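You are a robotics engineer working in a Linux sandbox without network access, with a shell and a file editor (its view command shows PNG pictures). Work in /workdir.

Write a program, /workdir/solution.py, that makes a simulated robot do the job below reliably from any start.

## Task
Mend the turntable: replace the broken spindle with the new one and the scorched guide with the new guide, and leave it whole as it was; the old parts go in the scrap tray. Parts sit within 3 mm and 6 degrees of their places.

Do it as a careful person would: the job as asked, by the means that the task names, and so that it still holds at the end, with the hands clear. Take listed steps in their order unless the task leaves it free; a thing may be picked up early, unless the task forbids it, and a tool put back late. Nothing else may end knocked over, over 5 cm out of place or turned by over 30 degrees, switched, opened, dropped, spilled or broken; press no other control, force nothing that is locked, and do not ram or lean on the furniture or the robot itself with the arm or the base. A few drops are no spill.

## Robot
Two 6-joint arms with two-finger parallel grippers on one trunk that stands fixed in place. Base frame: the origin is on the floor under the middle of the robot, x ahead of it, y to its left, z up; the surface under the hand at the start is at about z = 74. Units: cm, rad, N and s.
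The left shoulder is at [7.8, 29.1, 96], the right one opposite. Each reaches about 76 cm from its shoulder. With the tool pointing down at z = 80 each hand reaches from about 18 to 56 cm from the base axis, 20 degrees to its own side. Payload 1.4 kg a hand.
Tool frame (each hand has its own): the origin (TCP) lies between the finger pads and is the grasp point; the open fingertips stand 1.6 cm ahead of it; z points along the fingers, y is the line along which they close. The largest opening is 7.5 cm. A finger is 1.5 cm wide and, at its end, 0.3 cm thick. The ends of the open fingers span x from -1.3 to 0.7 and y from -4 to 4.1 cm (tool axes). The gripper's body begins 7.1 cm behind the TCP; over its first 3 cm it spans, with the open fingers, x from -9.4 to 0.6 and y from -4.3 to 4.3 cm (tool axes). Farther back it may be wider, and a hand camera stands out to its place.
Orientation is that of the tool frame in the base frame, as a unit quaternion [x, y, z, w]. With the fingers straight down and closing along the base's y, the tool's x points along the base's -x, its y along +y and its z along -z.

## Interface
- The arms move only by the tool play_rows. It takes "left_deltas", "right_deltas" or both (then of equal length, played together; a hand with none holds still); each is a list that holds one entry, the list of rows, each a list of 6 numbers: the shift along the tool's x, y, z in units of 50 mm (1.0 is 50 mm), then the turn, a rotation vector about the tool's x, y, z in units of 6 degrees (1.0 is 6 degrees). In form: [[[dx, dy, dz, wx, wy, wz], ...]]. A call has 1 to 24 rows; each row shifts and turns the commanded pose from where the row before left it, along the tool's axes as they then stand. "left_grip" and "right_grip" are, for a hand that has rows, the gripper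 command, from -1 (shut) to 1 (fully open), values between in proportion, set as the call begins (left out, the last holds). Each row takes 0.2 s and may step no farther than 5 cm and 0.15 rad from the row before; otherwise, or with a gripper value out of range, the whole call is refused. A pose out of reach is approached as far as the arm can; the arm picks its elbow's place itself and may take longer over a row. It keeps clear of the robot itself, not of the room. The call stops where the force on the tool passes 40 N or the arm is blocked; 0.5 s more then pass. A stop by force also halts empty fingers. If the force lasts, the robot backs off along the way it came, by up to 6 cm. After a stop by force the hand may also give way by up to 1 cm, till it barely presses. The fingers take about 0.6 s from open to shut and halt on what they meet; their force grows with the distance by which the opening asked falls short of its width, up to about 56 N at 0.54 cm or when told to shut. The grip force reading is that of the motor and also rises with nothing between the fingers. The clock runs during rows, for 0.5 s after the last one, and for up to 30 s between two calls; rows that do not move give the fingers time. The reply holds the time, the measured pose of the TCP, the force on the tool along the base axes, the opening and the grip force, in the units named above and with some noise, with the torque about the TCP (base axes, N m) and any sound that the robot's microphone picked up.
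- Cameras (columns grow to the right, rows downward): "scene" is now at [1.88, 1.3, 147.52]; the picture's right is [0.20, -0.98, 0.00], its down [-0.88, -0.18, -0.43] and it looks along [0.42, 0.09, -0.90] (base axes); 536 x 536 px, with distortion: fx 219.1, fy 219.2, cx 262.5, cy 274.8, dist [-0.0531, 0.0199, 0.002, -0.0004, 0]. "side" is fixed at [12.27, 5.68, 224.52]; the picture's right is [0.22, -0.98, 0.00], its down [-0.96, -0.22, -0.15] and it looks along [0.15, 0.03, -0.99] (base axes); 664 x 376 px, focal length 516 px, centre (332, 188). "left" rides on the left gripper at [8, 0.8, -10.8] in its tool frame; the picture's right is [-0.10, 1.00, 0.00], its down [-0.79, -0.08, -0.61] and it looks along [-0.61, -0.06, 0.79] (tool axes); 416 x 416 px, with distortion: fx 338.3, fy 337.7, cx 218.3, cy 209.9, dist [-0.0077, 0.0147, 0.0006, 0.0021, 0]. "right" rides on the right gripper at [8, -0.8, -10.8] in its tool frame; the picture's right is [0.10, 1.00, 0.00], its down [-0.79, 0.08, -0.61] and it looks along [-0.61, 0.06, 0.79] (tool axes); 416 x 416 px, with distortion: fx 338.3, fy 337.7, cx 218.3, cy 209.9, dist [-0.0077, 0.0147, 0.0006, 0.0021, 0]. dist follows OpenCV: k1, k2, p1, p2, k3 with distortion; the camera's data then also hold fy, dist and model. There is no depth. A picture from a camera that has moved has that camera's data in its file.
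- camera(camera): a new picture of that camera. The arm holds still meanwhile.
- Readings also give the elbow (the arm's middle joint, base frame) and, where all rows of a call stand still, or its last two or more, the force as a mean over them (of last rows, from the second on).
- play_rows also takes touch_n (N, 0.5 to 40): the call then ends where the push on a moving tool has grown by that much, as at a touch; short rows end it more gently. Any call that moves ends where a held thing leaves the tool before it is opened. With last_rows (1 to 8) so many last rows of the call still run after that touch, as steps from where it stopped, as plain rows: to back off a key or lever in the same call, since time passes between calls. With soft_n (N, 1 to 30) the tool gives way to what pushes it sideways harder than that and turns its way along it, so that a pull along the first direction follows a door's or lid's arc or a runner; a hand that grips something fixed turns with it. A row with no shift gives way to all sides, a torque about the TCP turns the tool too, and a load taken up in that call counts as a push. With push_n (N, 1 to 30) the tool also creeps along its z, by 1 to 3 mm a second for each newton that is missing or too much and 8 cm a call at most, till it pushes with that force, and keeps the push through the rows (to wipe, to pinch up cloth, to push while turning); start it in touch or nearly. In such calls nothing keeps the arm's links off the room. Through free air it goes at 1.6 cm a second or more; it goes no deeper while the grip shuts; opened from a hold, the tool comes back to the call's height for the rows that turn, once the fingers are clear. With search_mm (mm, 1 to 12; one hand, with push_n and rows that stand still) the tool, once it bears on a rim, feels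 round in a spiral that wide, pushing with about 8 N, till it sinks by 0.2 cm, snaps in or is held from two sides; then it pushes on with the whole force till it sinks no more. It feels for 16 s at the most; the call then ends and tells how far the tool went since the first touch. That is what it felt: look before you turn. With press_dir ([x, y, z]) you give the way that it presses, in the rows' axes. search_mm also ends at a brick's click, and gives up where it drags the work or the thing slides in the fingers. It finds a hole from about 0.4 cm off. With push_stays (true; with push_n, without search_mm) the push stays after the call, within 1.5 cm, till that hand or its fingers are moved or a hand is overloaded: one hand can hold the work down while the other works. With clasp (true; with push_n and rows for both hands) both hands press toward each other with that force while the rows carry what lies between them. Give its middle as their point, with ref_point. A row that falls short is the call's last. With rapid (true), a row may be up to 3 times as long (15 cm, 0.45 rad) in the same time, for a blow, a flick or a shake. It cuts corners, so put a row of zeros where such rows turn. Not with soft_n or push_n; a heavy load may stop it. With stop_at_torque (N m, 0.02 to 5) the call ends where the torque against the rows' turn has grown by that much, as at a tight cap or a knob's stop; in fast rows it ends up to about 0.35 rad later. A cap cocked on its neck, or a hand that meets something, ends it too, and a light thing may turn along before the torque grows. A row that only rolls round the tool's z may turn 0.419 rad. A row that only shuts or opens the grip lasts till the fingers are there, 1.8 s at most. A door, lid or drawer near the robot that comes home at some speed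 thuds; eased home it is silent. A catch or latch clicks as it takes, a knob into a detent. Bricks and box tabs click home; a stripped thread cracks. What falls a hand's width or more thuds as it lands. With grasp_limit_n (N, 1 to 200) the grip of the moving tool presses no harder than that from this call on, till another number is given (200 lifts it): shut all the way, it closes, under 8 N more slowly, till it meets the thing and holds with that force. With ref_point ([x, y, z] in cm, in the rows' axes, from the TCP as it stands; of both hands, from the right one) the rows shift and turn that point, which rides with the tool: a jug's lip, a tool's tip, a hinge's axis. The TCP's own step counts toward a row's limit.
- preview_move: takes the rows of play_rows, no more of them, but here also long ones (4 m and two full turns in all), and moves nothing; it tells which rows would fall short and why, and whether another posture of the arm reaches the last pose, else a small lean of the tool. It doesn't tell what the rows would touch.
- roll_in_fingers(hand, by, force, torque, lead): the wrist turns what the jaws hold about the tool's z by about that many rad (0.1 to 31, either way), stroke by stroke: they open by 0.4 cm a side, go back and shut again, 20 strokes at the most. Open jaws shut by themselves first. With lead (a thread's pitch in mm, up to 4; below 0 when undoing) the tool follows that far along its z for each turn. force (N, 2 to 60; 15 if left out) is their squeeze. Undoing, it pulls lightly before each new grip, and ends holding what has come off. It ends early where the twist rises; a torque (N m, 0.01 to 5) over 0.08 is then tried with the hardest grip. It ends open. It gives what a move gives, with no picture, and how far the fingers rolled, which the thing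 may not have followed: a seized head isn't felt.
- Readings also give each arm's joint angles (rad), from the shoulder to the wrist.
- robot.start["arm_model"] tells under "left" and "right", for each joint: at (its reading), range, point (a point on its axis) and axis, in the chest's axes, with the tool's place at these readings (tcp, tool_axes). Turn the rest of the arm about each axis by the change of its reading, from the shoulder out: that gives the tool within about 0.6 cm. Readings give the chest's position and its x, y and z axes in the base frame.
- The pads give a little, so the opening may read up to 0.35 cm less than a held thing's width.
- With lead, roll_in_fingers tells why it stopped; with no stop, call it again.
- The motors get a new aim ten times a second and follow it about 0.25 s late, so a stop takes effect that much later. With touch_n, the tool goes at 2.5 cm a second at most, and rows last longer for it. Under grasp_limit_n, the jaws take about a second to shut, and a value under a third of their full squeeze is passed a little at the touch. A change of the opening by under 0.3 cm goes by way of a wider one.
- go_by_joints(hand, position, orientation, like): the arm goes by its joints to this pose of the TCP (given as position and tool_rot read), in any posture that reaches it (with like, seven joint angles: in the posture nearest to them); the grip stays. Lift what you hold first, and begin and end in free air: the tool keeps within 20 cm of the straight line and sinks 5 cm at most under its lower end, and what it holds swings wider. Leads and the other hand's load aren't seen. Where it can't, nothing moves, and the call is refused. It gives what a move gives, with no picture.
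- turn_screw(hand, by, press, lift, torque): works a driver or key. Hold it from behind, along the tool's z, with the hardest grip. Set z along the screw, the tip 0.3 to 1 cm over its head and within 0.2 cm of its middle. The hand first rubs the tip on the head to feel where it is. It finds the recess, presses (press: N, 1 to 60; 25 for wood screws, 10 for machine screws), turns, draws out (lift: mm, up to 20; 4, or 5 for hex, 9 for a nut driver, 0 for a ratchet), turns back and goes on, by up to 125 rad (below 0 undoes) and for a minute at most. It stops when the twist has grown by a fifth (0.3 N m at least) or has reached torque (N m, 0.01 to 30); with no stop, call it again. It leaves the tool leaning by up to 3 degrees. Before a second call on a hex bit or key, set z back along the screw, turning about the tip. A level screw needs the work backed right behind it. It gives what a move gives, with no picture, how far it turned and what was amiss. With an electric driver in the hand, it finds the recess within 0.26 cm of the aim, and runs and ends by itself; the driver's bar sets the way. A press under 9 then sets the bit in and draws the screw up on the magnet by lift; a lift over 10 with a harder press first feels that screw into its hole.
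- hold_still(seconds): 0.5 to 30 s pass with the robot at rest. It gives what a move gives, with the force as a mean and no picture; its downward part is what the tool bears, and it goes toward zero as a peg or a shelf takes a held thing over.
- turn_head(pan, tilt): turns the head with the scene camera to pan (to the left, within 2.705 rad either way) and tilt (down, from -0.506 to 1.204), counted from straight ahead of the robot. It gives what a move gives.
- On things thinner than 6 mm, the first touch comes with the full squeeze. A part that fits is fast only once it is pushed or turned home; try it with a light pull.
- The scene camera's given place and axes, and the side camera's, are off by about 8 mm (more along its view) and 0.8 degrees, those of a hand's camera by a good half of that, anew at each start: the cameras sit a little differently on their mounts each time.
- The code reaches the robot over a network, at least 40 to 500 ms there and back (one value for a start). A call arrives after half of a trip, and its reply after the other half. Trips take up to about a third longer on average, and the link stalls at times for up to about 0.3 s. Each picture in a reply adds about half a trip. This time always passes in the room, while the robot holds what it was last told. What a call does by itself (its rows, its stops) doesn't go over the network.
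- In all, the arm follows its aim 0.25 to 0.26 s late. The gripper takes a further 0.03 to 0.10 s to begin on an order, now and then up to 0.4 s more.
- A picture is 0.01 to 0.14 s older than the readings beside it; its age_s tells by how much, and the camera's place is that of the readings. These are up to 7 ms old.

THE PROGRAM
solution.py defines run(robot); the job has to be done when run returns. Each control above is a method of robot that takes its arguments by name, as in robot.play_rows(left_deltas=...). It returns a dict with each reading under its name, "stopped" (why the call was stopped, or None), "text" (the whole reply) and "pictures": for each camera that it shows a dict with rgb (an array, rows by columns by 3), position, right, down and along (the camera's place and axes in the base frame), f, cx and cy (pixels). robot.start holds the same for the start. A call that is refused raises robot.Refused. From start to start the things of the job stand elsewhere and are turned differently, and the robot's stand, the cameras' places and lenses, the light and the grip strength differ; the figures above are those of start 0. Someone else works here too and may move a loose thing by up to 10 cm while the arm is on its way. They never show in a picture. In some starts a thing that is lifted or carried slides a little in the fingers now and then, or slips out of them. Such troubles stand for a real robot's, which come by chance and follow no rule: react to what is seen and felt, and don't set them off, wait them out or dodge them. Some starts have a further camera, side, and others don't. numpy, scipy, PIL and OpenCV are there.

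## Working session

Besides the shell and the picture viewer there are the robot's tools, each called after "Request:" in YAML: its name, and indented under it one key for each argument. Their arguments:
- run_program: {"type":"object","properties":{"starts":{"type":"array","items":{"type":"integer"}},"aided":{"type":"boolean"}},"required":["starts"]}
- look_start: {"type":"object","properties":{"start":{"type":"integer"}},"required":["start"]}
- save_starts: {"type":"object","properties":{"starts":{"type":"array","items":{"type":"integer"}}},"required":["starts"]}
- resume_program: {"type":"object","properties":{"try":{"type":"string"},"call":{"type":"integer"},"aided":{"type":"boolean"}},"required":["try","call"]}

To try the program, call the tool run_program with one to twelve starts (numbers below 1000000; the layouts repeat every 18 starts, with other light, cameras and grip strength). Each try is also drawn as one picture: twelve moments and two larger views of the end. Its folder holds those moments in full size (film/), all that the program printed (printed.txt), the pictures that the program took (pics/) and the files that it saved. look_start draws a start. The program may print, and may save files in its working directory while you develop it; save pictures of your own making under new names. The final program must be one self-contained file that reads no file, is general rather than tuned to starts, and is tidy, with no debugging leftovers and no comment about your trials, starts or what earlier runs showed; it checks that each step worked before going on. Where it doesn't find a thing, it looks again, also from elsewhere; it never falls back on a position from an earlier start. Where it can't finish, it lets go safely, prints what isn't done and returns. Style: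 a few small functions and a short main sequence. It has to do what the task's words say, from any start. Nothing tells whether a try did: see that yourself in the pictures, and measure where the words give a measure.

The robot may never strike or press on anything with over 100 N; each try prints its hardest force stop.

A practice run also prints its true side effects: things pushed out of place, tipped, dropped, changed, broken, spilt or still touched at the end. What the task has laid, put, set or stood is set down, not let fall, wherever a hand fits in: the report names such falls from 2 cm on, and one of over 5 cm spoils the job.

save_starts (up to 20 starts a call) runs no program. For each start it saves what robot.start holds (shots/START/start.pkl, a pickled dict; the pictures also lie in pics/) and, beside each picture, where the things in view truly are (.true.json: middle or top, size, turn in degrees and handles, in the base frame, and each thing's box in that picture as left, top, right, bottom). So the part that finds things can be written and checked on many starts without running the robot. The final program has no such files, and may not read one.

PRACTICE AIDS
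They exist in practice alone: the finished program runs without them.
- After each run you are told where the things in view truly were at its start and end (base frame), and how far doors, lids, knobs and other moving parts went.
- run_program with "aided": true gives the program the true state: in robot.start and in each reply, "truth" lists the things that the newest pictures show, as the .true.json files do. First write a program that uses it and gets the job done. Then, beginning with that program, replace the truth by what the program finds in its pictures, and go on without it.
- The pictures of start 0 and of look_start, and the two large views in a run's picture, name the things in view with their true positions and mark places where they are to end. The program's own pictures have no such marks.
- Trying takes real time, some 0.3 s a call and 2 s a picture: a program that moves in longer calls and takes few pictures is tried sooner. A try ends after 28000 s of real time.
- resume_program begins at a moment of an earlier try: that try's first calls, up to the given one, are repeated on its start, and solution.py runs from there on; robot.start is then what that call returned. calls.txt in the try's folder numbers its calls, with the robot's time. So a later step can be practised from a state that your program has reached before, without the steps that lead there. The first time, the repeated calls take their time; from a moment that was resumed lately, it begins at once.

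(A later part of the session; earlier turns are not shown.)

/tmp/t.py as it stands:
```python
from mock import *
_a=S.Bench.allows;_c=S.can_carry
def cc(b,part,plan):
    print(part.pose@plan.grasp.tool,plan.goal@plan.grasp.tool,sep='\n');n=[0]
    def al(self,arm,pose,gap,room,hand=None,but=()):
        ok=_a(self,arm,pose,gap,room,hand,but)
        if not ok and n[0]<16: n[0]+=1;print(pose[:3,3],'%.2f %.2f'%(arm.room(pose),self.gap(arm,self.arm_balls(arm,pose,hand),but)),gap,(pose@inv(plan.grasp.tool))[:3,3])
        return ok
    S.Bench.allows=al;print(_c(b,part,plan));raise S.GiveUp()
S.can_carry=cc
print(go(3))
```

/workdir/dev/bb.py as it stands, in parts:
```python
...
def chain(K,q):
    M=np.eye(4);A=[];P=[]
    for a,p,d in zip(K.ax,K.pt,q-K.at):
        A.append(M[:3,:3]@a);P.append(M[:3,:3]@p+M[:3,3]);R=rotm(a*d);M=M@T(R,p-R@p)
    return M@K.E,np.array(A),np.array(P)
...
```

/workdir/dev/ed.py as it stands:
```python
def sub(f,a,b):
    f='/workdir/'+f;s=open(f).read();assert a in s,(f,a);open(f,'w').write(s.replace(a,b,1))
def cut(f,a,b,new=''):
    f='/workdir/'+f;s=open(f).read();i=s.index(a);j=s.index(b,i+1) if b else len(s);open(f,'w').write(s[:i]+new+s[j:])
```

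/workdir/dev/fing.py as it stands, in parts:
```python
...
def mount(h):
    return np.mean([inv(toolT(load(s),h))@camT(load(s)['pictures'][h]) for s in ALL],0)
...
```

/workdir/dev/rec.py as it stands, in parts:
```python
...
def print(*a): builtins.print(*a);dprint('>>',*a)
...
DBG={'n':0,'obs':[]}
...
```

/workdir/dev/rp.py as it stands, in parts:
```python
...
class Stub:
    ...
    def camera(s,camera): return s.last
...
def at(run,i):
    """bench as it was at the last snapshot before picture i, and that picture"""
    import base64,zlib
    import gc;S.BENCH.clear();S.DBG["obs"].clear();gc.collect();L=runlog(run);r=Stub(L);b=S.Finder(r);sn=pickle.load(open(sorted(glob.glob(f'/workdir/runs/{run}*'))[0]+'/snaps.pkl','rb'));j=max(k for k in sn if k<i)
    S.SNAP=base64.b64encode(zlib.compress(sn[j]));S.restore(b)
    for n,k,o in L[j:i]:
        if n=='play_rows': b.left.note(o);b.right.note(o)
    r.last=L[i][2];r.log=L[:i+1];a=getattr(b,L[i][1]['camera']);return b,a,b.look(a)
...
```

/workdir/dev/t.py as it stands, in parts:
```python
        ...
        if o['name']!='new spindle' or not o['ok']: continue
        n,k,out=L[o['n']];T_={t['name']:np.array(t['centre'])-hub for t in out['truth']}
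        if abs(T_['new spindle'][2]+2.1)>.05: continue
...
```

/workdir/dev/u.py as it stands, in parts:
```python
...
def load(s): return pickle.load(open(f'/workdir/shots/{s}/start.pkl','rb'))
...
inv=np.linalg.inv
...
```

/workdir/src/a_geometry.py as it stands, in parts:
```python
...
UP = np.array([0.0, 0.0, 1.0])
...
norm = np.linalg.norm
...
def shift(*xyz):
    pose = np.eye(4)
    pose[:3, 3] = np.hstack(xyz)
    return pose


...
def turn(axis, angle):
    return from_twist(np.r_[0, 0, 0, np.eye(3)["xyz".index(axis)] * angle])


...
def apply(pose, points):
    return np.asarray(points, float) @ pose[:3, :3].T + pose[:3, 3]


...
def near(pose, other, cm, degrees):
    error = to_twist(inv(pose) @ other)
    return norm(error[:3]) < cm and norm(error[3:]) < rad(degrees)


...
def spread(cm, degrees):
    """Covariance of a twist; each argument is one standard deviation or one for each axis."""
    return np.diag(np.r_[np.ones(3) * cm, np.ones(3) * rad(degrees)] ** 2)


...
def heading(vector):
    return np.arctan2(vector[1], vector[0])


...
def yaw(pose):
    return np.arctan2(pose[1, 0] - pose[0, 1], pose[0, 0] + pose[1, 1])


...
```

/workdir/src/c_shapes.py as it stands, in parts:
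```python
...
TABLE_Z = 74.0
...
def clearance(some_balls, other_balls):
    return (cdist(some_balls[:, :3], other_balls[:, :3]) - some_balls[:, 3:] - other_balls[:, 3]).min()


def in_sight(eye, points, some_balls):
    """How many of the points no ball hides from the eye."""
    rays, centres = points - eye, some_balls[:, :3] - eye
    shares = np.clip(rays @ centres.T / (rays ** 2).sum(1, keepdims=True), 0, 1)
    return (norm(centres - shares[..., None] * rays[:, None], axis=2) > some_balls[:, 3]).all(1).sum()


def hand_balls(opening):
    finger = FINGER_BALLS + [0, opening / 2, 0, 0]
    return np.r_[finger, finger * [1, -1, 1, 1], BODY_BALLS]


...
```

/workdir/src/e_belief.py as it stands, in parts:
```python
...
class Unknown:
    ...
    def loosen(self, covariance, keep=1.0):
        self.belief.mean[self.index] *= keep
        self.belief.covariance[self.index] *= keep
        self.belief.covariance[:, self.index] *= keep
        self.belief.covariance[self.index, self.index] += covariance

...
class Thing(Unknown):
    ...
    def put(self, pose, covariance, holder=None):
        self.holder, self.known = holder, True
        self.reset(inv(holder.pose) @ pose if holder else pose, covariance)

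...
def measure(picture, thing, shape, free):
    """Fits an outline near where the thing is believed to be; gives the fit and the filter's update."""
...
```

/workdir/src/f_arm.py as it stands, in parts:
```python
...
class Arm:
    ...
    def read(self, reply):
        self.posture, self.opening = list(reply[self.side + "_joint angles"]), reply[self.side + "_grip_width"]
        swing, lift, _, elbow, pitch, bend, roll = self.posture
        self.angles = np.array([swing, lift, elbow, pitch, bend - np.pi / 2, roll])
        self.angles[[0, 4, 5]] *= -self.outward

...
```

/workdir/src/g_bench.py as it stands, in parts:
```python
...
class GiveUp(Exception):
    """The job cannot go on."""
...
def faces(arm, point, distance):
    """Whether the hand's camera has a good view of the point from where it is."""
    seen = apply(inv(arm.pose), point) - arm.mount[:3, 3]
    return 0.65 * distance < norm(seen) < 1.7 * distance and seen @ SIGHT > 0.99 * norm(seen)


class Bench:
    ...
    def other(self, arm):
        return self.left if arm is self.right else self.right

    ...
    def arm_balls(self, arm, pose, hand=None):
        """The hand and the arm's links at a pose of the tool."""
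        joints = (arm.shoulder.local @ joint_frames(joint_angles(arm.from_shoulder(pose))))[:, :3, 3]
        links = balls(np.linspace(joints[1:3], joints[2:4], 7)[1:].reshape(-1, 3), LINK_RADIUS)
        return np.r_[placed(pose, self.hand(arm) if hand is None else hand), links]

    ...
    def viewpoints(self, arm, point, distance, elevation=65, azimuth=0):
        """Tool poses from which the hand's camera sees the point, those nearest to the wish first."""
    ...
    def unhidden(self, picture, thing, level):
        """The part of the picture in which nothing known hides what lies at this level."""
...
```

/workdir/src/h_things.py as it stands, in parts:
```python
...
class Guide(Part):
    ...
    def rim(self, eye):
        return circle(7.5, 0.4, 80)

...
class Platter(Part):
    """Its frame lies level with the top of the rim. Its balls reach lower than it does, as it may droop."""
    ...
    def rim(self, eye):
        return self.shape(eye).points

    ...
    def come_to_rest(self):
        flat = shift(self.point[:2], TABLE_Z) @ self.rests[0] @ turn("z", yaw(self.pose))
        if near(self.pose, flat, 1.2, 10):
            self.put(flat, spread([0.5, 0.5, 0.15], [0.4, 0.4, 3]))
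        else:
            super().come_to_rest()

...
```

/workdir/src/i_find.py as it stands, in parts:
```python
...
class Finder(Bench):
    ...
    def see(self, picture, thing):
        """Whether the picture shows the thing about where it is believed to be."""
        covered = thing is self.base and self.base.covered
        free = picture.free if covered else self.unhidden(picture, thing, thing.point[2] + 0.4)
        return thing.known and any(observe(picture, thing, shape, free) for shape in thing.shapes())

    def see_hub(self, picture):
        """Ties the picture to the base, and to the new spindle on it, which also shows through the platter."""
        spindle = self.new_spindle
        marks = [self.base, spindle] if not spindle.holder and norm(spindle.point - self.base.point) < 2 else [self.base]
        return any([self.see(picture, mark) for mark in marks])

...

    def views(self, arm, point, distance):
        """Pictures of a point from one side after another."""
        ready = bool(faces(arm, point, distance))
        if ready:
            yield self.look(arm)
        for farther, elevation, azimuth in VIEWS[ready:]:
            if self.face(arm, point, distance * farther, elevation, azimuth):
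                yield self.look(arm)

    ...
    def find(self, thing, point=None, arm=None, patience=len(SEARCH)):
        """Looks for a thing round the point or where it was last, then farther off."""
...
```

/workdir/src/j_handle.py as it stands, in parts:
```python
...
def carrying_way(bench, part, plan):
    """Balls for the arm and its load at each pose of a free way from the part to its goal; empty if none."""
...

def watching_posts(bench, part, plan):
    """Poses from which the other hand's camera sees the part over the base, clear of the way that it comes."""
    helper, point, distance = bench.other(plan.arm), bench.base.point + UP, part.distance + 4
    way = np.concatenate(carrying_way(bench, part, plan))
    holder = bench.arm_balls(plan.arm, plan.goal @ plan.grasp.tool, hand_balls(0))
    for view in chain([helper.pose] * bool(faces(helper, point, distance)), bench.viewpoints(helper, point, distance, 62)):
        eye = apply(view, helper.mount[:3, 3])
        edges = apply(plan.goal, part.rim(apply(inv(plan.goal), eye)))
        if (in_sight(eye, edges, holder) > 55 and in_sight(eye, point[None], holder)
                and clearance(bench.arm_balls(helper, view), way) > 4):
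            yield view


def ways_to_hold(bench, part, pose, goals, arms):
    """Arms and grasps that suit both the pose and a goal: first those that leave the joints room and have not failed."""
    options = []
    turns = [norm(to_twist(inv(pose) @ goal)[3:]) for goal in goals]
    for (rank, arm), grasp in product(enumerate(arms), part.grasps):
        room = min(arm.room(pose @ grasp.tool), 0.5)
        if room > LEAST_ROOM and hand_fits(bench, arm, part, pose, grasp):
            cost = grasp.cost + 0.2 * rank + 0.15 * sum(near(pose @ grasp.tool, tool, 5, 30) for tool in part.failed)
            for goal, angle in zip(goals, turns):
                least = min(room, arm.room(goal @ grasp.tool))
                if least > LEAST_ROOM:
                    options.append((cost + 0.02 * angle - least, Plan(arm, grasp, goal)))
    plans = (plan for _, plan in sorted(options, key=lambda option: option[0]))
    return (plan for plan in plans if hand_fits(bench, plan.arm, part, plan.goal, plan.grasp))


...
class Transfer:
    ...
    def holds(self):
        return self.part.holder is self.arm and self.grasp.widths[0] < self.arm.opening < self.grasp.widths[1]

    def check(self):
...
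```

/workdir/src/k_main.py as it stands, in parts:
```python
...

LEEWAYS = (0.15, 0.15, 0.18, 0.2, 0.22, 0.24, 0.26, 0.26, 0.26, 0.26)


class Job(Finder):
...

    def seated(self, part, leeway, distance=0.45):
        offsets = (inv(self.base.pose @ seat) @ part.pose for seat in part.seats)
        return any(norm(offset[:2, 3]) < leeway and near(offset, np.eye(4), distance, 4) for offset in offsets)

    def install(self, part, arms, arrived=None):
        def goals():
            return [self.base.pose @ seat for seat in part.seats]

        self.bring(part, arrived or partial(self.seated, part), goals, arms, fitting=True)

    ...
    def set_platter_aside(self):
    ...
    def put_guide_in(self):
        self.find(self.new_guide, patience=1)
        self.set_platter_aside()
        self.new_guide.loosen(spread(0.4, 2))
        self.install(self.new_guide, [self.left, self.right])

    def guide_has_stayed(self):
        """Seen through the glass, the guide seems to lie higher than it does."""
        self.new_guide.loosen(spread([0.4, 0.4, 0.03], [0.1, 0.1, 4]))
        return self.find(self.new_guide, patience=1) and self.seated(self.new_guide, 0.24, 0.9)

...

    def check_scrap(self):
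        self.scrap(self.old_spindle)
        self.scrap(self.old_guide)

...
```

```bash
cd /workdir/dev; sed -i "s/for t in out\['truth'\]}/for t in out['truth'] if 'centre' in t}/" t.py; timeout 550 python t.py
```

```text
040_start1 156r tan 0.90 d 20 bare   well -0.22  0.01 (0.80)
040_start1 270l tan 1.10 d 17 bare   well -0.27 -0.03 (0.36)
40_start10 171r tan 0.79 d 23 bare   well -0.17  0.00 (0.79)
40_start10 180r tan 1.84 d 16 bare   well -0.56 -0.06 (0.57)
40_start10 255r tan 0.74 d 34 bare   well -0.22  0.03 (0.43)
40_start10 282r tan 0.74 d 34 bare   well -0.17  0.02 (0.81)
40_start10 288r tan 0.74 d 34 bare   well -0.17  0.01 (0.79)  guide -0.21  0.03 (0.89)
40_start10 338r tan 0.75 d 39 GLASS  guide -0.05  0.02 (0.64)  platter -0.11  0.04 (1.00)
40_start10 367r tan 0.75 d 39 GLASS  guide -0.12  0.06 (0.70)  platter -0.13  0.01 (0.93)
40_start17 147r tan 0.79 d 28 bare   well -0.15  0.02 (0.85)
40_start17 231r tan 0.72 d 35 bare   well -0.17  0.01 (0.64)
40_start17 264r tan 0.72 d 35 bare   well -0.18  0.01 (0.78)
40_start17 270r tan 0.72 d 35 bare   well -0.17  0.00 (0.85)  guide -0.12 -0.03 (0.97)
40_start17 316r tan 0.75 d 39 GLASS  guide -0.07  0.04 (0.74)  platter -0.16  0.03 (0.99)
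40_start17 345r tan 0.74 d 39 GLASS  guide -0.11 -0.06 (0.71)  platter -0.20 -0.04 (1.00)
40_start17 379r tan 0.74 d 39 GLASS  guide -0.13 -0.02 (0.71)  platter -0.17 -0.03 (1.00)
040_start6 291r tan 0.77 d 34 bare   well -0.19 -0.00 (0.58)
040_start6 336r tan 0.77 d 38 bare   well -0.19  0.01 (0.87)  guide -0.16 -0.04 (0.99)
040_start6 374r tan 0.77 d 38 GLASS  guide -0.06  0.03 (0.60)  platter -0.13  0.02 (0.97)
040_start6 409r tan 0.77 d 38 GLASS  guide -0.17  0.05 (0.66)  platter -0.21 -0.03 (0.90)
040_start6 477r tan 0.76 d 34 bare   well -0.18  0.01 (0.80)
040_start6 492r tan 0.76 d 38 bare   well -0.20 -0.00 (0.86)  guide -0.14 -0.01 (0.98)
040_start6 526r tan 0.76 d 38 GLASS  guide -0.08  0.01 (0.61)  platter -0.16  0.03 (0.96)
040_start6 554r tan 0.76 d 38 GLASS  guide -0.11  0.15 (0.60)  platter -0.15  0.02 (0.95)
040_start6 588r tan 0.62 d 30 bare   well -0.15  0.01 (0.79)  guide -0.08  0.02 (0.96)
040_start6 591r tan 0.76 d 41 bare   well -0.20  0.01 (0.86)  guide -0.14  0.01 (0.99)
040_start6 612r tan 0.76 d 41 bare   well -0.18 -0.01 (0.86)
040_start6 621r tan 0.76 d 41 bare   well -0.19 -0.02 (0.87)  guide -0.18  0.04 (0.97)
040_start6 627r tan 0.77 d 38 bare   well -0.19 -0.00 (0.88)  guide -0.18  0.06 (0.99)
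040_start6 665r tan 0.77 d 38 GLASS  guide -0.15  0.02 (0.62)  platter -0.18  0.00 (0.97)
040_start6 701r tan 0.77 d 38 GLASS  guide -0.20  0.06 (0.73)  platter -0.25 -0.00 (0.90)
040_start6 756r tan 0.76 d 41 bare   well -0.18  0.00 (0.82)
040_start6 771r tan 0.76 d 41 bare   well -0.19 -0.01 (0.79)
040_start6 777r tan 0.76 d 41 bare   well -0.19 -0.00 (0.87)  guide -0.18  0.03 (0.99)
040_start6 783r tan 0.76 d 38 bare   well -0.20  0.00 (0.85)  guide -0.20  0.04 (0.98)
040_start6 815r tan 0.76 d 38 GLASS  guide -0.09 -0.02 (0.58)  platter -0.22  0.04 (0.97)
040_start7 147r tan 1.36 d 20 bare   well -0.26  0.00 (0.83)
040_start7 335r tan 0.76 d 40 GLASS  guide -0.09  0.05 (0.69)  platter -0.24  0.03 (1.00)
040_start7 369r tan 0.88 d 31 bare   well -0.22  0.02 (0.82)  guide -0.24  0.02 (0.93)
040_start7 372r tan 0.77 d 36 bare   well -0.19  0.00 (0.86)  guide -0.21  0.02 (0.90)
040_start7 396l tan 1.06 d 17 bare   well -0.29  0.01 (0.36)
040_start7 455r tan 0.76 d 40 GLASS  guide -0.09 -0.05 (0.72)  platter -0.22  0.00 (1.00)
040_start9 135r tan 0.64 d 19 bare   well -0.09  0.01 (0.77)
040_start9 180r tan 0.75 d 40 bare   well -0.20  0.01 (0.73)
040_start9 207r tan 0.75 d 40 bare   well -0.19 -0.01 (0.86)
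040_start9 213r tan 0.75 d 40 bare   well -0.18 -0.01 (0.86)  guide -0.14 -0.05 (0.99)
040_start9 219r tan 0.50 d 32 bare   well -0.12  0.01 (0.77)  guide -0.08 -0.03 (0.98)
040_start9 294r tan 0.52 d 27 bare   well -0.13  0.00 (0.61)
040_start9 297r tan 0.75 d 41 bare   well -0.18 -0.01 (0.63)
040_start9 324l tan 1.17 d 18 bare   well -0.23 -0.05 (0.60)
040_start9 342r tan 0.74 d 41 bare   well -0.18 -0.01 (0.84)  guide -0.21  0.02 (0.99)
040_start9 348r tan 0.50 d 32 bare   well -0.12  0.01 (0.78)  guide -0.15  0.02 (0.98)
040_start9 378r tan 0.50 d 32 GLASS  guide  0.08 -0.13 (0.47)  platter -0.10  0.04 (0.97)
040_start9 432r tan 0.75 d 40 bare   well -0.20 -0.00 (0.72)
040_start9 444r tan 0.75 d 40 bare   well -0.18  0.00 (0.86)
040_start9 450r tan 0.75 d 40 bare   well -0.17 -0.01 (0.88)  guide -0.19  0.02 (0.99)
040_start9 456r tan 0.51 d 32 bare   well -0.12  0.01 (0.77)  guide -0.14  0.03 (0.96)
040_start9 477r tan 0.38 d 24 bare   well -0.13  0.02 (0.73)  guide -0.13  0.03 (0.90)
040_start9 480r tan 0.52 d 32 bare   well -0.15 -0.00 (0.77)  guide -0.15  0.02 (0.97)
040_start9 510l tan 0.80 d 33 bare   well -0.20  0.00 (0.62)  guide -0.24 -0.00 (0.89)
040_start9 513l tan 0.63 d 36 bare   well -0.17  0.00 (0.78)  guide -0.20  0.02 (0.98)
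040_start9 540r tan 0.52 d 34 bare   well -0.15  0.02 (0.77)  guide -0.16  0.03 (0.98)
040_start9 543r tan 0.75 d 38 bare   well -0.19  0.00 (0.88)  guide -0.20  0.02 (0.99)
040_start9 591r tan 0.75 d 45 bare   well -0.22  0.01 (0.83)  guide -0.19 -0.04 (0.95)
040_start9 618r tan 0.53 d 35 bare   well -0.16 -0.00 (0.77)  guide -0.10 -0.04 (0.95)
040_start9 639r tan 0.51 d 34 bare   well -0.14  0.00 (0.73)  guide -0.09 -0.03 (0.97)
040_start9 723r tan 0.48 d 34 bare   well -0.13  0.01 (0.70)  guide -0.07 -0.04 (0.88)
042_start1 150r tan 1.06 d 19 bare   well -0.21  0.00 (0.79)
042_start1 153r tan 1.20 d 16 bare   well -0.48  0.52 (0.77)
042_start1 186r tan 0.85 d 20 bare   well -0.20  0.01 (0.80)
042_start1 189r tan 0.60 d 31 bare   well -0.15 -0.00 (0.78)
042_start1 312r tan 0.75 d 40 GLASS  guide -0.02 -0.05 (0.59)  platter -0.15  0.03 (1.00)
042_start1 350r tan 0.75 d 40 GLASS  guide -0.04 -0.06 (0.67)  platter -0.18  0.03 (0.98)
42_start11 147r tan 0.75 d 20 bare   well -0.14  0.03 (0.73)
42_start11 150r tan 0.61 d 30 bare   well -0.13 -0.01 (0.83)
42_start11 225r tan 0.74 d 34 bare   well -0.17  0.01 (0.79)
42_start11 231r tan 0.74 d 34 bare   well -0.17  0.01 (0.76)  guide -0.18  0.02 (0.88)
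42_start11 278r tan 0.74 d 39 GLASS  guide -0.03 -0.03 (0.64)  platter -0.15  0.01 (1.00)
42_start12 162r tan 0.62 d 21 bare   well -0.14  0.00 (0.78)
42_start12 234r tan 0.66 d 21 bare   well -0.17 -0.00 (0.78)
42_start12 270r tan 0.67 d 21 bare   well -0.17 -0.00 (0.81)
42_start12 339r tan 0.75 d 42 bare   well -0.18  0.00 (0.82)
42_start12 345r tan 0.75 d 42 bare   well -0.19  0.01 (0.83)  guide -0.22  0.01 (0.99)
42_start12 394r tan 0.75 d 39 GLASS  guide -0.11 -0.02 (0.68)  platter -0.20 -0.01 (0.91)
42_start13 162r tan 1.05 d 19 bare   well -0.20  0.02 (0.76)
42_start13 195r tan 0.88 d 20 bare   well -0.18  0.02 (0.81)
42_start13 198r tan 0.61 d 31 bare   well -0.14  0.01 (0.80)
42_start13 267r tan 0.73 d 35 bare   well -0.17  0.00 (0.79)
42_start13 282r tan 0.74 d 39 bare   well -0.18 -0.01 (0.85)  guide -0.13 -0.01 (0.99)
42_start13 319r tan 0.74 d 39 GLASS  guide -0.04 -0.03 (0.64)  platter -0.16  0.03 (1.00)
42_start15 183r tan 1.08 d 18 bare   well -0.24  0.02 (0.79)
42_start15 225r tan 0.90 d 19 bare   well -0.23  0.01 (0.83)
42_start15 398r tan 0.74 d 38 GLASS  guide -0.11 -0.07 (0.72)  platter -0.18  0.03 (0.97)
42_start15 424r tan 0.75 d 38 GLASS  guide -0.16 -0.02 (0.70)  platter -0.21 -0.01 (0.98)
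42_start16 261r tan 1.55 d 42 bare   well -0.45  0.01 (0.66)
42_start16 267r tan 1.55 d 42 bare   well -0.38  0.01 (0.83)  guide -0.41 -0.06 (0.89)
42_start16 303r tan 0.77 d 39 bare   well -0.19 -0.01 (0.84)  guide -0.13 -0.01 (0.99)
42_start16 341r tan 0.77 d 39 GLASS  guide -0.09 -0.02 (0.61)  platter -0.16  0.05 (1.00)
042_start9 309r tan 0.50 d 32 GLASS  guide  0.17 -0.12 (0.49)  platter -0.03 -0.03 (0.99)
042_start9 339r tan 0.50 d 32 GLASS  guide  0.07 -0.26 (0.41)  platter -0.07  0.01 (0.93)
('well', np.False_, np.False_) 63 [-0.198 -0.016] [0.155 0.128]
('well', np.False_, np.True_) 108 [-0.182  0.003] [0.045 0.01 ]
('guide', np.False_, np.True_) 62 [-0.158 -0.001] [0.053 0.028]
('guide', np.True_, np.True_) 25 [-0.072 -0.018] [0.08  0.078]
('platter', np.True_, np.True_) 25 [-0.165  0.011] [0.052 0.024]
('guide', np.False_, np.False_) 3 [-0.101  0.015] [0.03  0.025]
```

```bash
cd /workdir/dev; cat > spi.py <<'E'
"""spindle insertions: true place at the end of each lowering"""
from u import *
import re,sys
A=[]
for d in sum((sorted(glob.glob('/workdir/runs/%s*'%a)) for a in sys.argv[1:]),[]):
    L=pickle.load(open(d+'/log.pkl','rb'));hub=np.r_[np.array([t for t in L[0][2]['truth'] if t['name']=='glass platter'][0]['centre'])[:2]+[0,-.2],79];line=''
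    g=lambda i:next((np.array(t['centre'])-hub for t in L[i][2]['truth'] if t['name']=='new spindle'),np.full(3,9))
    for m in re.finditer(r'^#(\d+) t\d+ (.) to.* w \S+ ([14]).0 ',open(d+'/dbg.txt').read(),re.M):
        i=int(m[1])
        if np.linalg.norm(g(i))<3:
            line+=(' | (%.1f %.1f %.1f)'%tuple(g(i)) if m[3]=='1' else '>%.1f'%g(i)[2])
            if m[3]=='1': A.append(g(i))
    print(d[-11:],line)
print(np.mean(A,0),np.std(A,0),len(A))
E
python spi.py 039 040 042
```

```text
/039_start0  | (-0.2 0.0 0.9)>0.9 | (-0.2 0.0 0.9)>0.9 | (-0.1 0.0 0.8)>0.1 | (-0.2 -0.1 0.9)>0.1 | (0.0 0.0 0.0) | (0.0 0.0 0.0) | (0.0 0.0 0.0)
/039_start1  | (-0.1 -0.1 0.9)>0.1 | (-0.1 -0.1 0.9)>0.1 | (0.0 0.0 0.0) | (0.0 0.0 0.0) | (0.0 0.0 0.0) | (0.0 0.0 0.0) | (0.0 0.0 0.0) | (0.0 0.0 0.0) | (0.0 0.0 0.0) | (0.0 0.0 0.0) | (0.0 0.0 0.0) | (0.0 0.0 0.0) | (0.0 0.0 0.0) | (0.0 0.0 0.0)
039_start10 
039_start14  | (-0.2 0.0 1.3) | (-0.1 0.0 0.9)>0.1 | (-0.1 -0.1 0.9)>0.1 | (-0.2 0.0 1.0)>0.1 | (0.0 0.0 0.0) | (0.0 0.0 0.0) | (0.0 0.0 0.0)
039_start17 
/039_start2  | (0.0 0.0 0.8)>0.0 | (0.0 0.0 0.0) | (0.0 0.0 0.0) | (0.0 0.0 0.1)
/040_start1  | (-0.1 -0.1 0.9)>0.1 | (-0.3 -0.3 1.4) | (-0.1 -0.2 1.1)>0.1 | (0.0 0.0 0.0) | (0.0 0.0 0.0) | (0.0 0.0 0.0) | (0.0 0.0 0.0) | (0.0 0.0 0.0) | (0.0 0.0 0.0) | (0.0 0.0 0.0) | (0.0 0.0 0.0) | (0.0 0.0 0.0) | (0.0 0.0 0.0) | (0.0 0.0 0.0) | (0.0 0.0 0.0)
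040_start10  | (0.0 -0.1 1.2)>0.0 | (-0.1 -0.1 0.9)>0.0 | (0.0 0.0 0.0) | (0.0 0.0 0.0) | (0.0 0.0 0.0) | (0.0 0.0 0.0)
040_start17  | (-0.2 0.0 0.9)>0.0 | (0.0 0.0 1.2)>0.0 | (0.0 0.0 0.0) | (0.0 0.0 0.0) | (0.0 0.0 0.0) | (0.0 0.0 0.0) | (0.0 0.0 0.0)
/040_start6  | (-0.2 -0.1 0.9)>0.9 | (0.0 -0.1 0.9)>0.1 | (0.0 0.0 0.0) | (0.0 0.0 0.0) | (0.0 0.0 0.0) | (0.0 0.0 0.0) | (0.0 0.0 0.0) | (0.0 0.0 0.0) | (0.0 0.0 0.0) | (0.0 0.0 0.0) | (0.0 0.0 0.0) | (0.0 0.0 0.0) | (0.0 0.0 0.0) | (0.0 0.0 0.0) | (0.0 0.0 0.0) | (0.0 0.0 0.0) | (0.0 0.0 0.0)
/040_start7  | (-0.1 -0.1 0.9)>0.1 | (-0.2 -0.1 1.2)>0.1 | (0.0 0.0 0.2) | (0.0 0.0 0.2) | (0.0 0.0 0.2) | (0.0 0.0 0.1) | (0.0 0.0 0.0) | (0.0 0.0 0.0) | (0.0 0.0 0.0)
/040_start9  | (-0.1 -0.1 0.9)>0.1 | (0.0 0.0 0.0) | (0.0 0.0 0.0) | (0.0 0.0 0.0) | (0.0 0.0 0.0) | (0.0 0.0 0.0) | (0.0 0.0 0.0) | (0.0 0.0 0.0) | (0.0 0.0 0.0)
/042_start1  | (-0.1 -0.2 1.0)>0.1 | (-0.1 -0.1 1.3)>0.9 | (-0.1 -0.1 0.9)>0.1 | (0.0 0.0 0.0) | (0.0 0.0 0.0) | (0.0 0.0 0.0) | (0.0 0.0 0.0)
042_start11  | (-0.1 -0.1 0.9)>0.1 | (0.0 0.0 0.0) | (0.0 0.0 0.0) | (0.0 0.0 0.0)
042_start12  | (-0.1 0.0 0.9)>0.1 | (-0.1 0.0 0.9)>0.9 | (-0.1 0.0 1.0)>0.9 | (-0.1 0.0 0.9)>0.1 | (-0.1 -0.1 0.9)>0.1 | (0.0 0.0 0.0) | (0.0 0.0 0.0) | (0.0 0.0 0.0)
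042_start13  | (-0.2 0.0 0.9)>0.9 | (-0.2 -0.1 0.9)>0.1 | (-0.1 -0.1 1.0)>0.1 | (0.0 0.0 0.0) | (0.0 0.0 0.0) | (0.0 0.0 0.0)
042_start15  | (-0.1 -0.1 0.9)>0.9 | (-0.1 -0.2 0.9)>0.1 | (-0.1 -0.1 1.1)>0.1 | (-0.2 -0.1 0.9)>0.1 | (0.0 0.0 0.0) | (0.0 0.0 0.0) | (0.0 0.0 0.0) | (0.0 0.0 0.0)
042_start16  | (-0.2 0.0 1.0)>0.0 | (0.0 0.0 0.0) | (0.0 0.0 0.0) | (0.0 0.0 0.0) | (0.0 0.0 0.0)
/042_start9  | (-0.1 0.0 0.9)>0.1 | (0.0 0.0 0.0) | (0.0 0.0 0.0) | (0.0 0.0 0.0) | (0.0 0.0 0.0) | (0.0 0.0 0.0)
[-0.037 -0.022  0.292] [0.067 0.051 0.446] 139
```

```bash
cd /workdir/dev; cat > t.py <<'E'
from u import *
import re
A=[]
for d in sorted(glob.glob('/workdir/runs/04[02]*')+glob.glob('/workdir/runs/039*')):
    L=pickle.load(open(d+'/log.pkl','rb'));O=L[0][2]['obs'];hub=np.array([t for t in L[0][2]['truth'] if t['name']=='glass platter'][0]['centre']);txt=open(d+'/dbg.txt').read()
    for o in O:
        if o['name']=='base' and o['ok']: B=o['pose']
        if o['name']!='new guide' or not o['ok']: continue
        n,k,out=L[o['n']];T_={t['name']:np.array(t['centre'])-hub for t in out['truth'] if 'centre' in t}
        if np.linalg.norm(T_.get('glass platter',9))>1: continue
        e=np.array(re.search(r'pic %d . new guide OK.*rel \[(.*?)\]'%o['n'],txt)[1].split(),float);eye=(inv(B)@o['cam'])[:3,3];t=T_['new guide']
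        u=-eye[:2]/np.linalg.norm(eye[:2]);Rm=np.array([u,[-u[1],u[0]]]);tan=np.linalg.norm(eye[:2])/eye[2]
        q=eye+(e-eye)*(eye[2]-.46)/(eye[2]-e[2]);row=np.r_[Rm@(e-t)[:2],Rm@(q-t)[:2]]
        print(d[-10:],o['n'],'tan %.2f z %.2f'%(tan,e[2]),o['usual'],'%.2f'%o['share'],row.round(2))
        if tan>.7:A.append(row)
print(np.mean(A,0),np.std(A,0))
E
timeout 550 python t.py
```

```text
Traceback (most recent call last):
  File "/workdir/dev/t.py", line 11, in <module>
    e=np.array(re.search(r'pic %d . new guide OK.*rel \[(.*?)\]'%o['n'],txt)[1].split(),float);eye=(inv(B)@o['cam'])[:3,3];t=T_['new guide']
               ~~~~~~~~~~~~~~~~~~~~~~~~~~~~~~~~~~~~~~~~~~~~~~~~~~~~~~~~~~~~~^^^
TypeError: 'NoneType' object is not subscriptable
```

```bash
cd /workdir/dev; sed -i "s/if np.linalg.norm(T_.get('glass platter',9))>1: continue/if np.linalg.norm(T_.get('glass platter',9))>1 or np.linalg.norm(T_['new guide'])>4: continue/" t.py; timeout 550 python t.py
```

```text
039_start0 306 tan 0.76 z 0.70 True 0.86 [-0.04  0.03  0.15  0.03]
39_start14 358 tan 0.75 z 0.66 True 0.76 [-0.02  0.03  0.14  0.03]
039_start2 284 tan 0.62 z 0.68 True 0.70 [-0.    0.02  0.14  0.02]
40_start10 340 tan 0.75 z 0.17 True 0.75 [ 0.16 -0.   -0.06 -0.  ]
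40_start10 369 tan 0.75 z 0.18 True 0.72 [ 0.13  0.03 -0.08  0.03]
40_start17 318 tan 0.75 z 0.37 True 0.74 [0.09 0.04 0.03 0.04]
40_start17 347 tan 0.74 z 0.50 True 0.73 [ 0.   -0.05  0.03 -0.05]
40_start17 381 tan 0.74 z 0.65 True 0.74 [-0.09  0.01  0.05  0.01]
040_start6 376 tan 0.77 z 0.74 True 0.86 [-0.01  0.06  0.21  0.06]
040_start6 411 tan 0.77 z 0.90 True 0.70 [-0.21 -0.    0.14 -0.  ]
040_start6 413 tan 0.77 z 0.94 True 0.74 [-0.23  0.    0.15  0.  ]
040_start6 528 tan 0.76 z 0.69 True 0.71 [-0.05  0.07  0.13  0.07]
040_start6 556 tan 0.76 z 0.94 True 0.74 [-0.22  0.03  0.16  0.03]
040_start6 558 tan 0.76 z 0.98 True 0.72 [-0.25  0.03  0.16  0.03]
040_start6 667 tan 0.77 z 0.75 True 0.79 [-0.11  0.02  0.12  0.02]
040_start6 703 tan 0.77 z 0.89 True 0.74 [-0.22  0.02  0.11  0.03]
040_start6 705 tan 0.77 z 0.92 True 0.74 [-0.25  0.03  0.11  0.03]
040_start6 817 tan 0.76 z 0.77 True 0.87 [-0.04 -0.01  0.2  -0.  ]
040_start7 310 tan 0.76 z 0.71 True 0.86 [-0.04  0.01  0.16  0.02]
040_start7 337 tan 0.76 z 0.87 True 0.75 [-0.04  0.04  0.27  0.04]
040_start7 339 tan 0.76 z 0.90 True 0.75 [-0.07  0.04  0.28  0.05]
040_start7 457 tan 0.76 z 0.61 True 0.75 [ 0.06 -0.    0.17 -0.  ]
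040_start9 380 tan 0.50 z 0.81 True 0.82 [-0.07  0.01  0.1   0.02]
040_start9 382 tan 0.50 z 0.84 True 0.81 [-0.09  0.01  0.1   0.01]
042_start1 314 tan 0.75 z 0.33 True 0.84 [0.27 0.   0.17 0.  ]
042_start1 352 tan 0.75 z 0.38 True 0.66 [ 0.19 -0.02  0.13 -0.02]
42_start11 280 tan 0.74 z 0.35 True 0.76 [0.21 0.01 0.13 0.01]
42_start12 396 tan 0.75 z 0.41 True 0.70 [ 0.08 -0.02  0.04 -0.02]
42_start13 321 tan 0.74 z 0.40 True 0.87 [0.13 0.   0.09 0.  ]
42_start15 400 tan 0.75 z 0.42 True 0.74 [ 0.03 -0.1   0.   -0.1 ]
42_start15 426 tan 0.75 z 0.46 True 0.77 [-0.04 -0.05 -0.04 -0.05]
42_start16 343 tan 0.77 z 0.34 True 0.62 [0.12 0.   0.03 0.  ]
042_start9 311 tan 0.50 z 0.48 True 0.70 [ 0.11 -0.1   0.12 -0.1 ]
042_start9 341 tan 0.50 z 0.63 True 0.72 [ 0.14 -0.13  0.23 -0.13]
[-0.015  0.009  0.11   0.01 ] [0.143 0.035 0.088 0.035]
```

```bash
cd /workdir/dev; cat ../src/a_geometry.py | sed -n 1,83p; cat > e.py <<'E'
from ed import *
sub('src/f_arm.py','''        swing, lift, _, elbow,''','''        self.squeeze = reply[self.side + "_gripper_force"]
        swing, lift, _, elbow,''')
sub('src/j_handle.py','''        return self.part.holder is self.arm and self.grasp.widths[0] < self.arm.opening < self.grasp.widths[1]
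''','''        least, most = self.grasp.widths
        return self.part.holder is self.arm and least < self.arm.opening < most and self.arm.squeeze > 8
''')
cut('src/j_handle.py','def watching_posts','def ways_to_hold','''def watching_posts(bench, part, plan):
    """Poses from which the other hand's camera sees the part over the base, clear of the way that it comes."""
    helper, point, distance = bench.other(plan.arm), apply(plan.goal, 0.6 * UP), part.distance + 4
    way = np.concatenate(carrying_way(bench, part, plan))
    holder = bench.arm_balls(plan.arm, plan.goal @ plan.grasp.tool, hand_balls(0))
    present = [helper.pose] if faces(helper, point, distance) else []
    for view in chain(present, bench.viewpoints(helper, point, distance, 62)):
        eye = apply(view, helper.mount[:3, 3])
        edges = apply(plan.goal, part.rim(apply(inv(plan.goal), eye)))
        rays = apply(inv(view @ helper.mount), edges + UP)
        if ((np.abs(rays[:, :2]) < 0.58 * rays[:, 2:]).all() and in_sight(eye, edges, holder) > 55
                and in_sight(eye, point[None], holder) and clearance(bench.arm_balls(helper, view), way) > 4):
            yield view


''')
sub('src/h_things.py','''        flat = shift(self.point[:2], TABLE_Z) @ self.rests[0] @ turn("z", yaw(self.pose))
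''','''        self.rests = [Platter.rests[0] @ turn("z", yaw(self.pose))]
        flat = shift(self.point[:2], TABLE_Z) @ self.rests[0]
''')
sub('src/i_find.py','''    def views(self''','''    def sighting(self, picture, part):
        """The pose of a level part as this picture alone shows it, or None."""
        self.guess.put(part.pose, spread(0.4, [0.5, 0.5, 4]))
        fit, _ = measure(picture, self.guess, part.shape, self.unhidden(picture, part, part.point[2] + 0.4))
        return picture.camera.pose @ fit.pose if fit.share > part.share and fit.count > 45 else None

    def views(self''')
E
python e.py; cat > t.py <<'E'
from rp import *
S.dprint=lambda *a,**k:None
cases=[('040_start10',338),('040_start10',367),('040_start17',316),('040_start17',345),('040_start17',379),('040_start6',374),('040_start6',409),('040_start6',554),('040_start6',815),('040_start7',308),('040_start7',335),('040_start7',455),('040_start9',378),('042_start1',312),('042_start1',350),('042_start11',278),('042_start12',394),('042_start13',319),('042_start15',398),('042_start15',424),('042_start16',341),('042_start9',309),('042_start9',339)]
A=[];ims=[]
for run,i in cases:
    b,a,p=at(run,i);L=a.robot.L;g=lambda j,n:np.array([t for t in L[j][2]['truth'] if t['name']==n][0]['centre']);hub=g(0,'glass platter')
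    b.see_hub(p);b.see(p,b.platter)
    P=[];sh=[]
    for x in (b.new_spindle,b.platter,b.new_guide): P.append(b.sighting(p,x));sh.append('%.2f/%d'%(S.DBG['m'][0].share,S.DBG['m'][0].count))
    if any(x is None for x in P): print(run,i,sh);continue
    W=S.turn('z',-S.heading(b.base.point-a.camera.point))[:2,:3]
    row=np.r_[W@(P[1][:3,3]-P[0][:3,3]-g(i,'glass platter')+hub),W@(P[2][:3,3]-P[0][:3,3]-g(i,'new guide')+hub)];A.append(row);print(run,i,sh,row.round(2),np.degrees(S.yaw(inv(b.base.pose)@P[2])).round(1))
print(np.mean(A,0),np.std(A,0))
E
timeout 550 python t.py
```

```text
# ---------------------------------------------------------------- poses (cm, rad)

UP = np.array([0.0, 0.0, 1.0])
FINGERS_DOWN = np.diag([-1.0, 1.0, -1.0, 1.0])
inv = np.linalg.inv
norm = np.linalg.norm
rad = np.radians


def shift(*xyz):
    pose = np.eye(4)
    pose[:3, 3] = np.hstack(xyz)
    return pose


def up(height):
    return shift(0, 0, height)


def turn(axis, angle):
    return from_twist(np.r_[0, 0, 0, np.eye(3)["xyz".index(axis)] * angle])


def from_twist(twist):
    """The pose of a shift (first three numbers) and a rotation vector (last three)."""
    pose = shift(twist[:3])
    pose[:3, :3] = cv2.Rodrigues(np.array(twist[3:], float))[0]
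    return pose


def to_twist(pose):
    return np.r_[pose[:3, 3], Rotation.from_matrix(pose[:3, :3]).as_rotvec()]


def apply(pose, points):
    return np.asarray(points, float) @ pose[:3, :3].T + pose[:3, 3]


def between(start, end, share):
    return start @ from_twist(to_twist(inv(start) @ end) * share)


def near(pose, other, cm, degrees):
    error = to_twist(inv(pose) @ other)
    return norm(error[:3]) < cm and norm(error[3:]) < rad(degrees)


def spins(pose, *degrees):
    """The pose turned about the vertical by each angle of a range."""
    return [shift(pose[:3, 3]) @ turn("z", rad(angle)) @ shift(-pose[:3, 3]) @ pose for angle in range(*degrees)]


def adjoint(pose):
    """Maps a small twist in the pose's own frame to the frame in which the pose is given."""
    rotation = pose[:3, :3]
    return np.block([[rotation, np.cross(pose[:3, 3], rotation.T).T], [np.zeros((3, 3)), rotation]])


def spread(cm, degrees):
    """Covariance of a twist; each argument is one standard deviation or one for each axis."""
    return np.diag(np.r_[np.ones(3) * cm, np.ones(3) * rad(degrees)] ** 2)


def wrap(angle, period=2 * np.pi):
    return (angle + period / 2) % period - period / 2


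def heading(vector):
    return np.arctan2(vector[1], vector[0])


def tilt(pose):
    return np.arccos(np.clip(pose[2, 2], -1, 1))


def yaw(pose):
    return np.arctan2(pose[1, 0] - pose[0, 1], pose[0, 0] + pose[1, 1])


def circle(radius, z, count=72, start=0.0, end=2 * np.pi):
    angles = np.linspace(start, end, count + 1)
    return np.c_[radius * np.cos(angles), radius * np.sin(angles), np.full(count + 1, z)]

040_start10 338 ['0.75/79', '1.00/92', '0.72/103'] [-0.22  0.04  0.    0.01] 82.2
040_start10 367 ['0.73/76', '1.00/93', '0.72/103'] [-0.19  0.02 -0.04  0.05] 82.2
040_start17 316 ['0.77/82', '1.00/101', '0.70/102'] [-0.27  0.02 -0.21  0.02] 79.8
040_start17 345 ['0.76/81', '1.00/103', '0.73/106'] [-0.27 -0.05 -0.23 -0.05] 80.0
040_start17 379 ['0.72/77', '1.00/103', '0.72/106'] [-0.23 -0.03 -0.27  0.01] 79.9
040_start6 374 ['0.76/88', '1.00/94', '0.87/127'] [-0.26  0.02 -0.33  0.04] 80.0
040_start6 409 ['0.80/93', '1.00/91', '0.72/107'] [-0.38 -0.03 -0.51 -0.04] 80.0
040_start6 554 ['0.81/93', '1.00/100', '0.77/117'] [-0.33  0.01 -0.54 -0.01] 79.5
040_start6 815 ['0.77/89', '1.00/96', '0.86/129'] [-0.35  0.03 -0.35 -0.02] 80.2
040_start7 308 ['0.72/82', '1.00/94', '0.86/132'] [-0.37  0.05 -0.41 -0.  ] 79.0
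040_start7 335 ['0.75/86', '1.00/92', '0.71/108'] [-0.33  0.02 -0.32  0.01] 79.1
040_start7 455 ['0.64/73', '1.00/94', '0.77/119'] [-0.3  -0.01 -0.26 -0.04] 79.0
040_start9 378 ['0.82/91', '1.00/71', '0.79/112'] [-0.14  0.05 -0.35  0.02] 74.2
042_start1 312 ['0.77/82', '1.00/103', '0.82/125'] [-0.22  0.03 -0.19 -0.04] 79.9
042_start1 350 ['0.72/76', '1.00/99', '0.72/105'] [-0.22  0.02 -0.17  0.01] 80.4
042_start11 278 ['0.78/84', '1.00/102', '0.85/129'] [-0.26  0.   -0.26 -0.  ] 79.6
042_start12 394 ['0.73/82', '1.00/94', '0.77/116'] [-0.36  0.   -0.38 -0.01] 81.6
042_start13 319 ['0.74/80', '1.00/103', '0.85/127'] [-0.22  0.02 -0.28 -0.01] 79.5
042_start15 398 ['0.78/91', '1.00/101', '0.74/109'] [-0.33  0.02 -0.38 -0.07] 79.6
042_start15 424 ['0.75/86', '1.00/101', '0.76/116'] [-0.36 -0.   -0.32 -0.02] 79.4
042_start16 341 ['0.77/81', '1.00/92', '0.76/119'] [-0.28  0.05 -0.35 -0.03] -40.3
042_start9 309 ['0.89/98', '0.99/70', '0.76/108'] [-0.12 -0.02 -0.28 -0.06] 79.1
042_start9 339 ['0.87/96', '1.00/72', '0.74/108'] [-0.11  0.03 -0.35 -0.08] 79.2
[-0.27  0.01 -0.29 -0.01] [0.08 0.03 0.12 0.03]
```

```bash
cd /workdir/dev; cat > e.py <<'E'
from ed import *
cut('src/k_main.py','    def guide_has_stayed','    def check_scrap','''    def misfits(self):
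        """How far platter and guide lie off the spindle, from two sides: glass shifts things along a view."""
        parts, ways, offsets = (self.platter, self.new_guide), [], []
        for arm in (self.right, self.left):
            for picture in islice(self.views(arm, self.platter.point, 38), 3):
                self.see_hub(picture)
                spindle, *poses = found = [self.sighting(picture, part) for part in (self.new_spindle, *parts)]
                if all(pose is not None for pose in found) and self.near_seat(self.new_guide, poses[1], 1.5):
                    way = turn("z", -heading(self.base.point - arm.camera.point))[:2, :2]
                    ways.extend(TRUST * way)
                    offsets.extend(TRUST * (way @ (poses - spindle)[:, :2, 3].T + GLASS_SHIFT))
                    break
        return norm(np.linalg.lstsq(ways, offsets, rcond=None)[0], axis=0) if ways else (np.inf, np.inf)

    def put_platter_back(self):
        """The platter may push the guide aside; then both are put in anew."""
        misfits = np.full(2, np.inf)

        def arrived(leeway):
            if not self.near_seat(self.platter, self.platter.pose, 0.6):
                return False
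            misfits[:] = self.misfits()
            return misfits[0] < min(leeway + 0.06, MOST_MISFIT) or misfits[1] > MOST_MISFIT

        for attempt in range(5):
            if attempt:
                self.put_guide_in()
            self.install(self.platter, [self.left, self.right], arrived)
            if misfits.max() <= MOST_MISFIT:
                return
        raise GiveUp("the platter keeps pushing the guide aside")

''')
cut('src/k_main.py','    def seated','    def install','''    def near_seat(self, part, pose, distance):
        return any(near(self.base.pose @ seat, pose, distance, 4) for seat in part.seats)

    def seated(self, part, leeway):
        """A part that enters a socket is centred by that."""
        centred = part.entry or norm(apply(inv(self.base.pose), part.point)[:2]) < leeway
        return centred and self.near_seat(part, part.pose, 0.5)

''')
sub('src/k_main.py','''LEEWAYS = (0.15, 0.15, 0.18, 0.2, 0.22, 0.24, 0.26, 0.26, 0.26, 0.26)
''','''LEEWAYS = (0.15, 0.15, 0.16, 0.17, 0.18, 0.2, 0.22, 0.24, 0.24, 0.24, 0.24, 0.24)
MOST_MISFIT = 0.24
TRUST, GLASS_SHIFT = np.array([[0.15], [1.0]]), np.array([[0.28], [0.0]])
''')
E
python e.py; sed -n '/def put_guide_in/,/def misfits/p' ../src/k_main.py
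```

```text
    def put_guide_in(self):
        self.find(self.new_guide, patience=1)
        self.set_platter_aside()
        self.new_guide.loosen(spread(0.4, 2))
        self.install(self.new_guide, [self.left, self.right])

    def misfits(self):
```

```bash
cd /workdir/dev; cat > e.py <<'E'
from ed import *
sub('src/k_main.py','''        self.find(self.new_guide, patience=1)
        self.set_platter_aside()
        self.new_guide.loosen(spread(0.4, 2))
''','''        """The platter must not lie on the guide or in its way."""
        self.new_guide.loosen(spread(0.4, 2))
        self.find(self.new_guide, patience=1)
        self.set_platter_aside()
''')
sub('src/k_main.py','''            if attempt:
''','''            if attempt:
                self.set_platter_aside()
''')
E
python e.py; cat mock.py; timeout 560 python mock.py 9 16 4 8 5 1 10 2>&1 | tail -40
```

```text
import os;os.environ['OMP_NUM_THREADS']=os.environ['OPENBLAS_NUM_THREADS']='1'
from u import *
import sys,time,traceback
S=core();rad=np.radians;OUT=[]
S.print=lambda *a:OUT.append('   >> '+' '.join(map(str,a)))
S.FRICTION=S.PLAY=np.zeros(6);S.STIFFNESS=S.STIFFNESS*1e3
class Robot:
    Refused=KeyError
    def __init__(s,st):
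        s.start=load(st);s.T={h:toolT(s.start,h) for h in('left','right')};s.w={'left':7.5,'right':7.5};s.n=s.p=s.rows=0
        s.M={h:inv(s.T[h])@camT(s.start['pictures'][h]) for h in s.T}
    def play_rows(s,**k):
        h='left' if 'left_deltas' in k else 'right';s.n+=1
        for r in k[h+'_deltas'][0]: s.T[h]=s.T[h]@S.from_twist(np.r_[np.array(r[:3])*5,np.array(r[3:])*rad(6)]);s.rows+=1
        if h+'_grip' in k: s.w[h]=(k[h+'_grip']+1)*3.75 if k[h+'_grip']>-1 else s.shut
        return {'stopped':None,'text':'',h+'_position':s.T[h][:3,3],h+'_tool_rot':Rot.from_matrix(s.T[h][:3,:3]).as_quat(),h+'_grip_width':s.w[h],'heard':'snap',h+'_joint angles':np.insert(S.joint_angles(S.shift(-S.SHOULDERS[h])@s.T[h])*([-1,1,1,1,-1,-1] if h=='left' else 1)+[0,0,0,0,np.pi/2,0],2,0)}
    def camera(s,camera):
        C=s.T[camera]@s.M[camera];s.p+=1
        return {'pictures':{camera:dict(s.start['pictures'][camera],position=C[:3,3],right=C[:3,0],down=C[:3,1],along=C[:3,2])}}
def inview(p,x): return S.sample(p.free,p.locate(x[None,None]))[0,0]>.5
def see(self,p,t): return t.known
def spot(self,p,t,c,reach,*a):
    P=self.T[t.name]
    if inview(p,P[:3,3]) and abs(P[:2,3]-c[:2]).max()<reach: t.put(P,S.spread(.1,1));return True
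    return False
def free_place(self,arm,part,middle,wish):
    radius=part.radius+1.8
    g=S.level_grid(np.r_[middle[:2],74],36,1.).reshape(-1,3);h=self.base.point
    g=g[(g[:,0]>h[0]-20+radius)&(abs(g[:,1]-h[1])<70-radius)]
    return next(x for x in sorted(g,key=lambda x:np.linalg.norm(x[:2]-wish[:2])) if self.gap(arm,S.balls(np.concatenate([S.circle(r,1,36) for r in np.linspace(0,radius,6)])+x,0),[self.other(arm),part])>.9)
S.Finder.see,S.Finder.spot,S.Finder.free_place=see,spot,free_place;S.observe=lambda *a:True
for c in (S.Spindle,S.BrokenSpindle,S.Platter): c.orient=lambda s,p:True
_ti=S.Transfer.__init__
def ti(self,b,part,plan):
    _ti(self,b,part,plan);a=plan.arm;a.robot.shut=np.mean(plan.grasp.widths);g=plan.grasp.tool
    f=lambda P:'%.2f/%.0f'%(a.room(P@g),180-np.degrees(S.tilt(P@g)))
    OUT.append('%s:%s o%.0f %s %s'%(''.join(w[0] for w in part.name.split()),a.side[0],plan.grasp.opening,f(part.pose),f(plan.goal)))
S.Transfer.__init__=ti
_ph=S.Transfer.post_helper
def ph(self):
    _ph(self);h=self.helper;p=self.part
    if h in self.watchers:
        eye=h.camera.point;OUT[-1]+=' v%d'%(S.faces(h,self.bench.base.point,p.distance+4)*S.in_sight(eye,S.apply(self.goal,p.rim(S.apply(inv(self.goal),eye))),self.bench.arm_balls(self.arm,self.goal@self.grasp.tool,S.hand_balls(0))))
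S.Transfer.post_helper=ph
def go(st,change=None):
    OUT.clear();r=Robot(st);t={}
    for s in ALL:
        if s%18==st%18: t.update(truth(s))
    h=np.array(t['glass platter']['centre']);B=S.shift(h[0],h[1],79)
    P=lambda n,z:S.shift(*t[n]['centre'][:2],z)@S.turn('z',rad(t[n]['yaw']))
    T={'base':B,'scrap tray':B@S.shift(6.5,-32,-2),'drilled block':B@S.shift(-11.5,-25,-3.4),'new guide':P('new guide',74.7),'new spindle':P('new spindle',76.78),'scorched guide':B@S.up(.35)@S.turn('z',rad(-40))}
    if st%18==10: T['new spindle']=S.shift(29.61,-14.31,75.95);T['new spindle'][:3,:3]=Rot.from_matrix([[-.11,.54,-.84],[-.9,-.41,-.15],[-.42,.73,.53]]).as_matrix()
    if st%18 in (10,17,2): T['drilled block']=S.shift(*{10:(36.2,-15.4),17:(28.6,-14.9),2:(38.1,-22.5)}[st%18],75.6)
    if change: change(T)
    S.Job.T=T;t0=time.time()
    try: S.run(r)
    except S.GiveUp as e: OUT.append('GIVEUP %s'%e)
    except Exception: OUT[:]=['CRASH '+traceback.format_exc()[-900:]]
    return '%d %.0fs calls %d pics %d rows %d | '%(st,time.time()-t0,r.n,r.p,r.rows)+' | '.join(OUT)
if __name__=='__main__':
    from multiprocessing import Pool
    for o in Pool(2).imap(go,[int(a) for a in sys.argv[1:]] or range(1,19)): 
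        print(o[:1000 if 'CRASH' in o else 330],flush=True)
        if 'CRASH' in o: break
9 0s calls 2 pics 0 rows 19 | CRASH  "/workdir/src/f_arm.py", line 175, in move
    done = self.play(rows, **options)
  File "/workdir/src/f_arm.py", line 135, in play
    if all(self.call(rows[first:first + 24], **options) for first in range(0, len(rows), 24)):
       ~~~^^^^^^^^^^^^^^^^^^^^^^^^^^^^^^^^^^^^^^^^^^^^^^^^^^^^^^^^^^^^^^^^^^^^^^^^^^^^^^^^^^^
  File "/workdir/src/f_arm.py", line 135, in <genexpr>
    if all(self.call(rows[first:first + 24], **options) for first in range(0, len(rows), 24)):
           ~~~~~~~~~^^^^^^^^^^^^^^^^^^^^^^^^^^^^^^^^^^^
  File "/workdir/src/f_arm.py", line 130, in call
    self.note(reply)
    ~~~~~~~~~^^^^^^^
  File "/workdir/src/f_arm.py", line 72, in note
    self.read(reply)
    ~~~~~~~~~^^^^^^^
  File "/workdir/src/f_arm.py", line 65, in read
    self.squeeze = reply[self.side + "_gripper_force"]
                   ~~~~~^^^^^^^^^^^^^^^^^^^^^^^^^^^^^^
KeyError: 'left_gripper_force'
```

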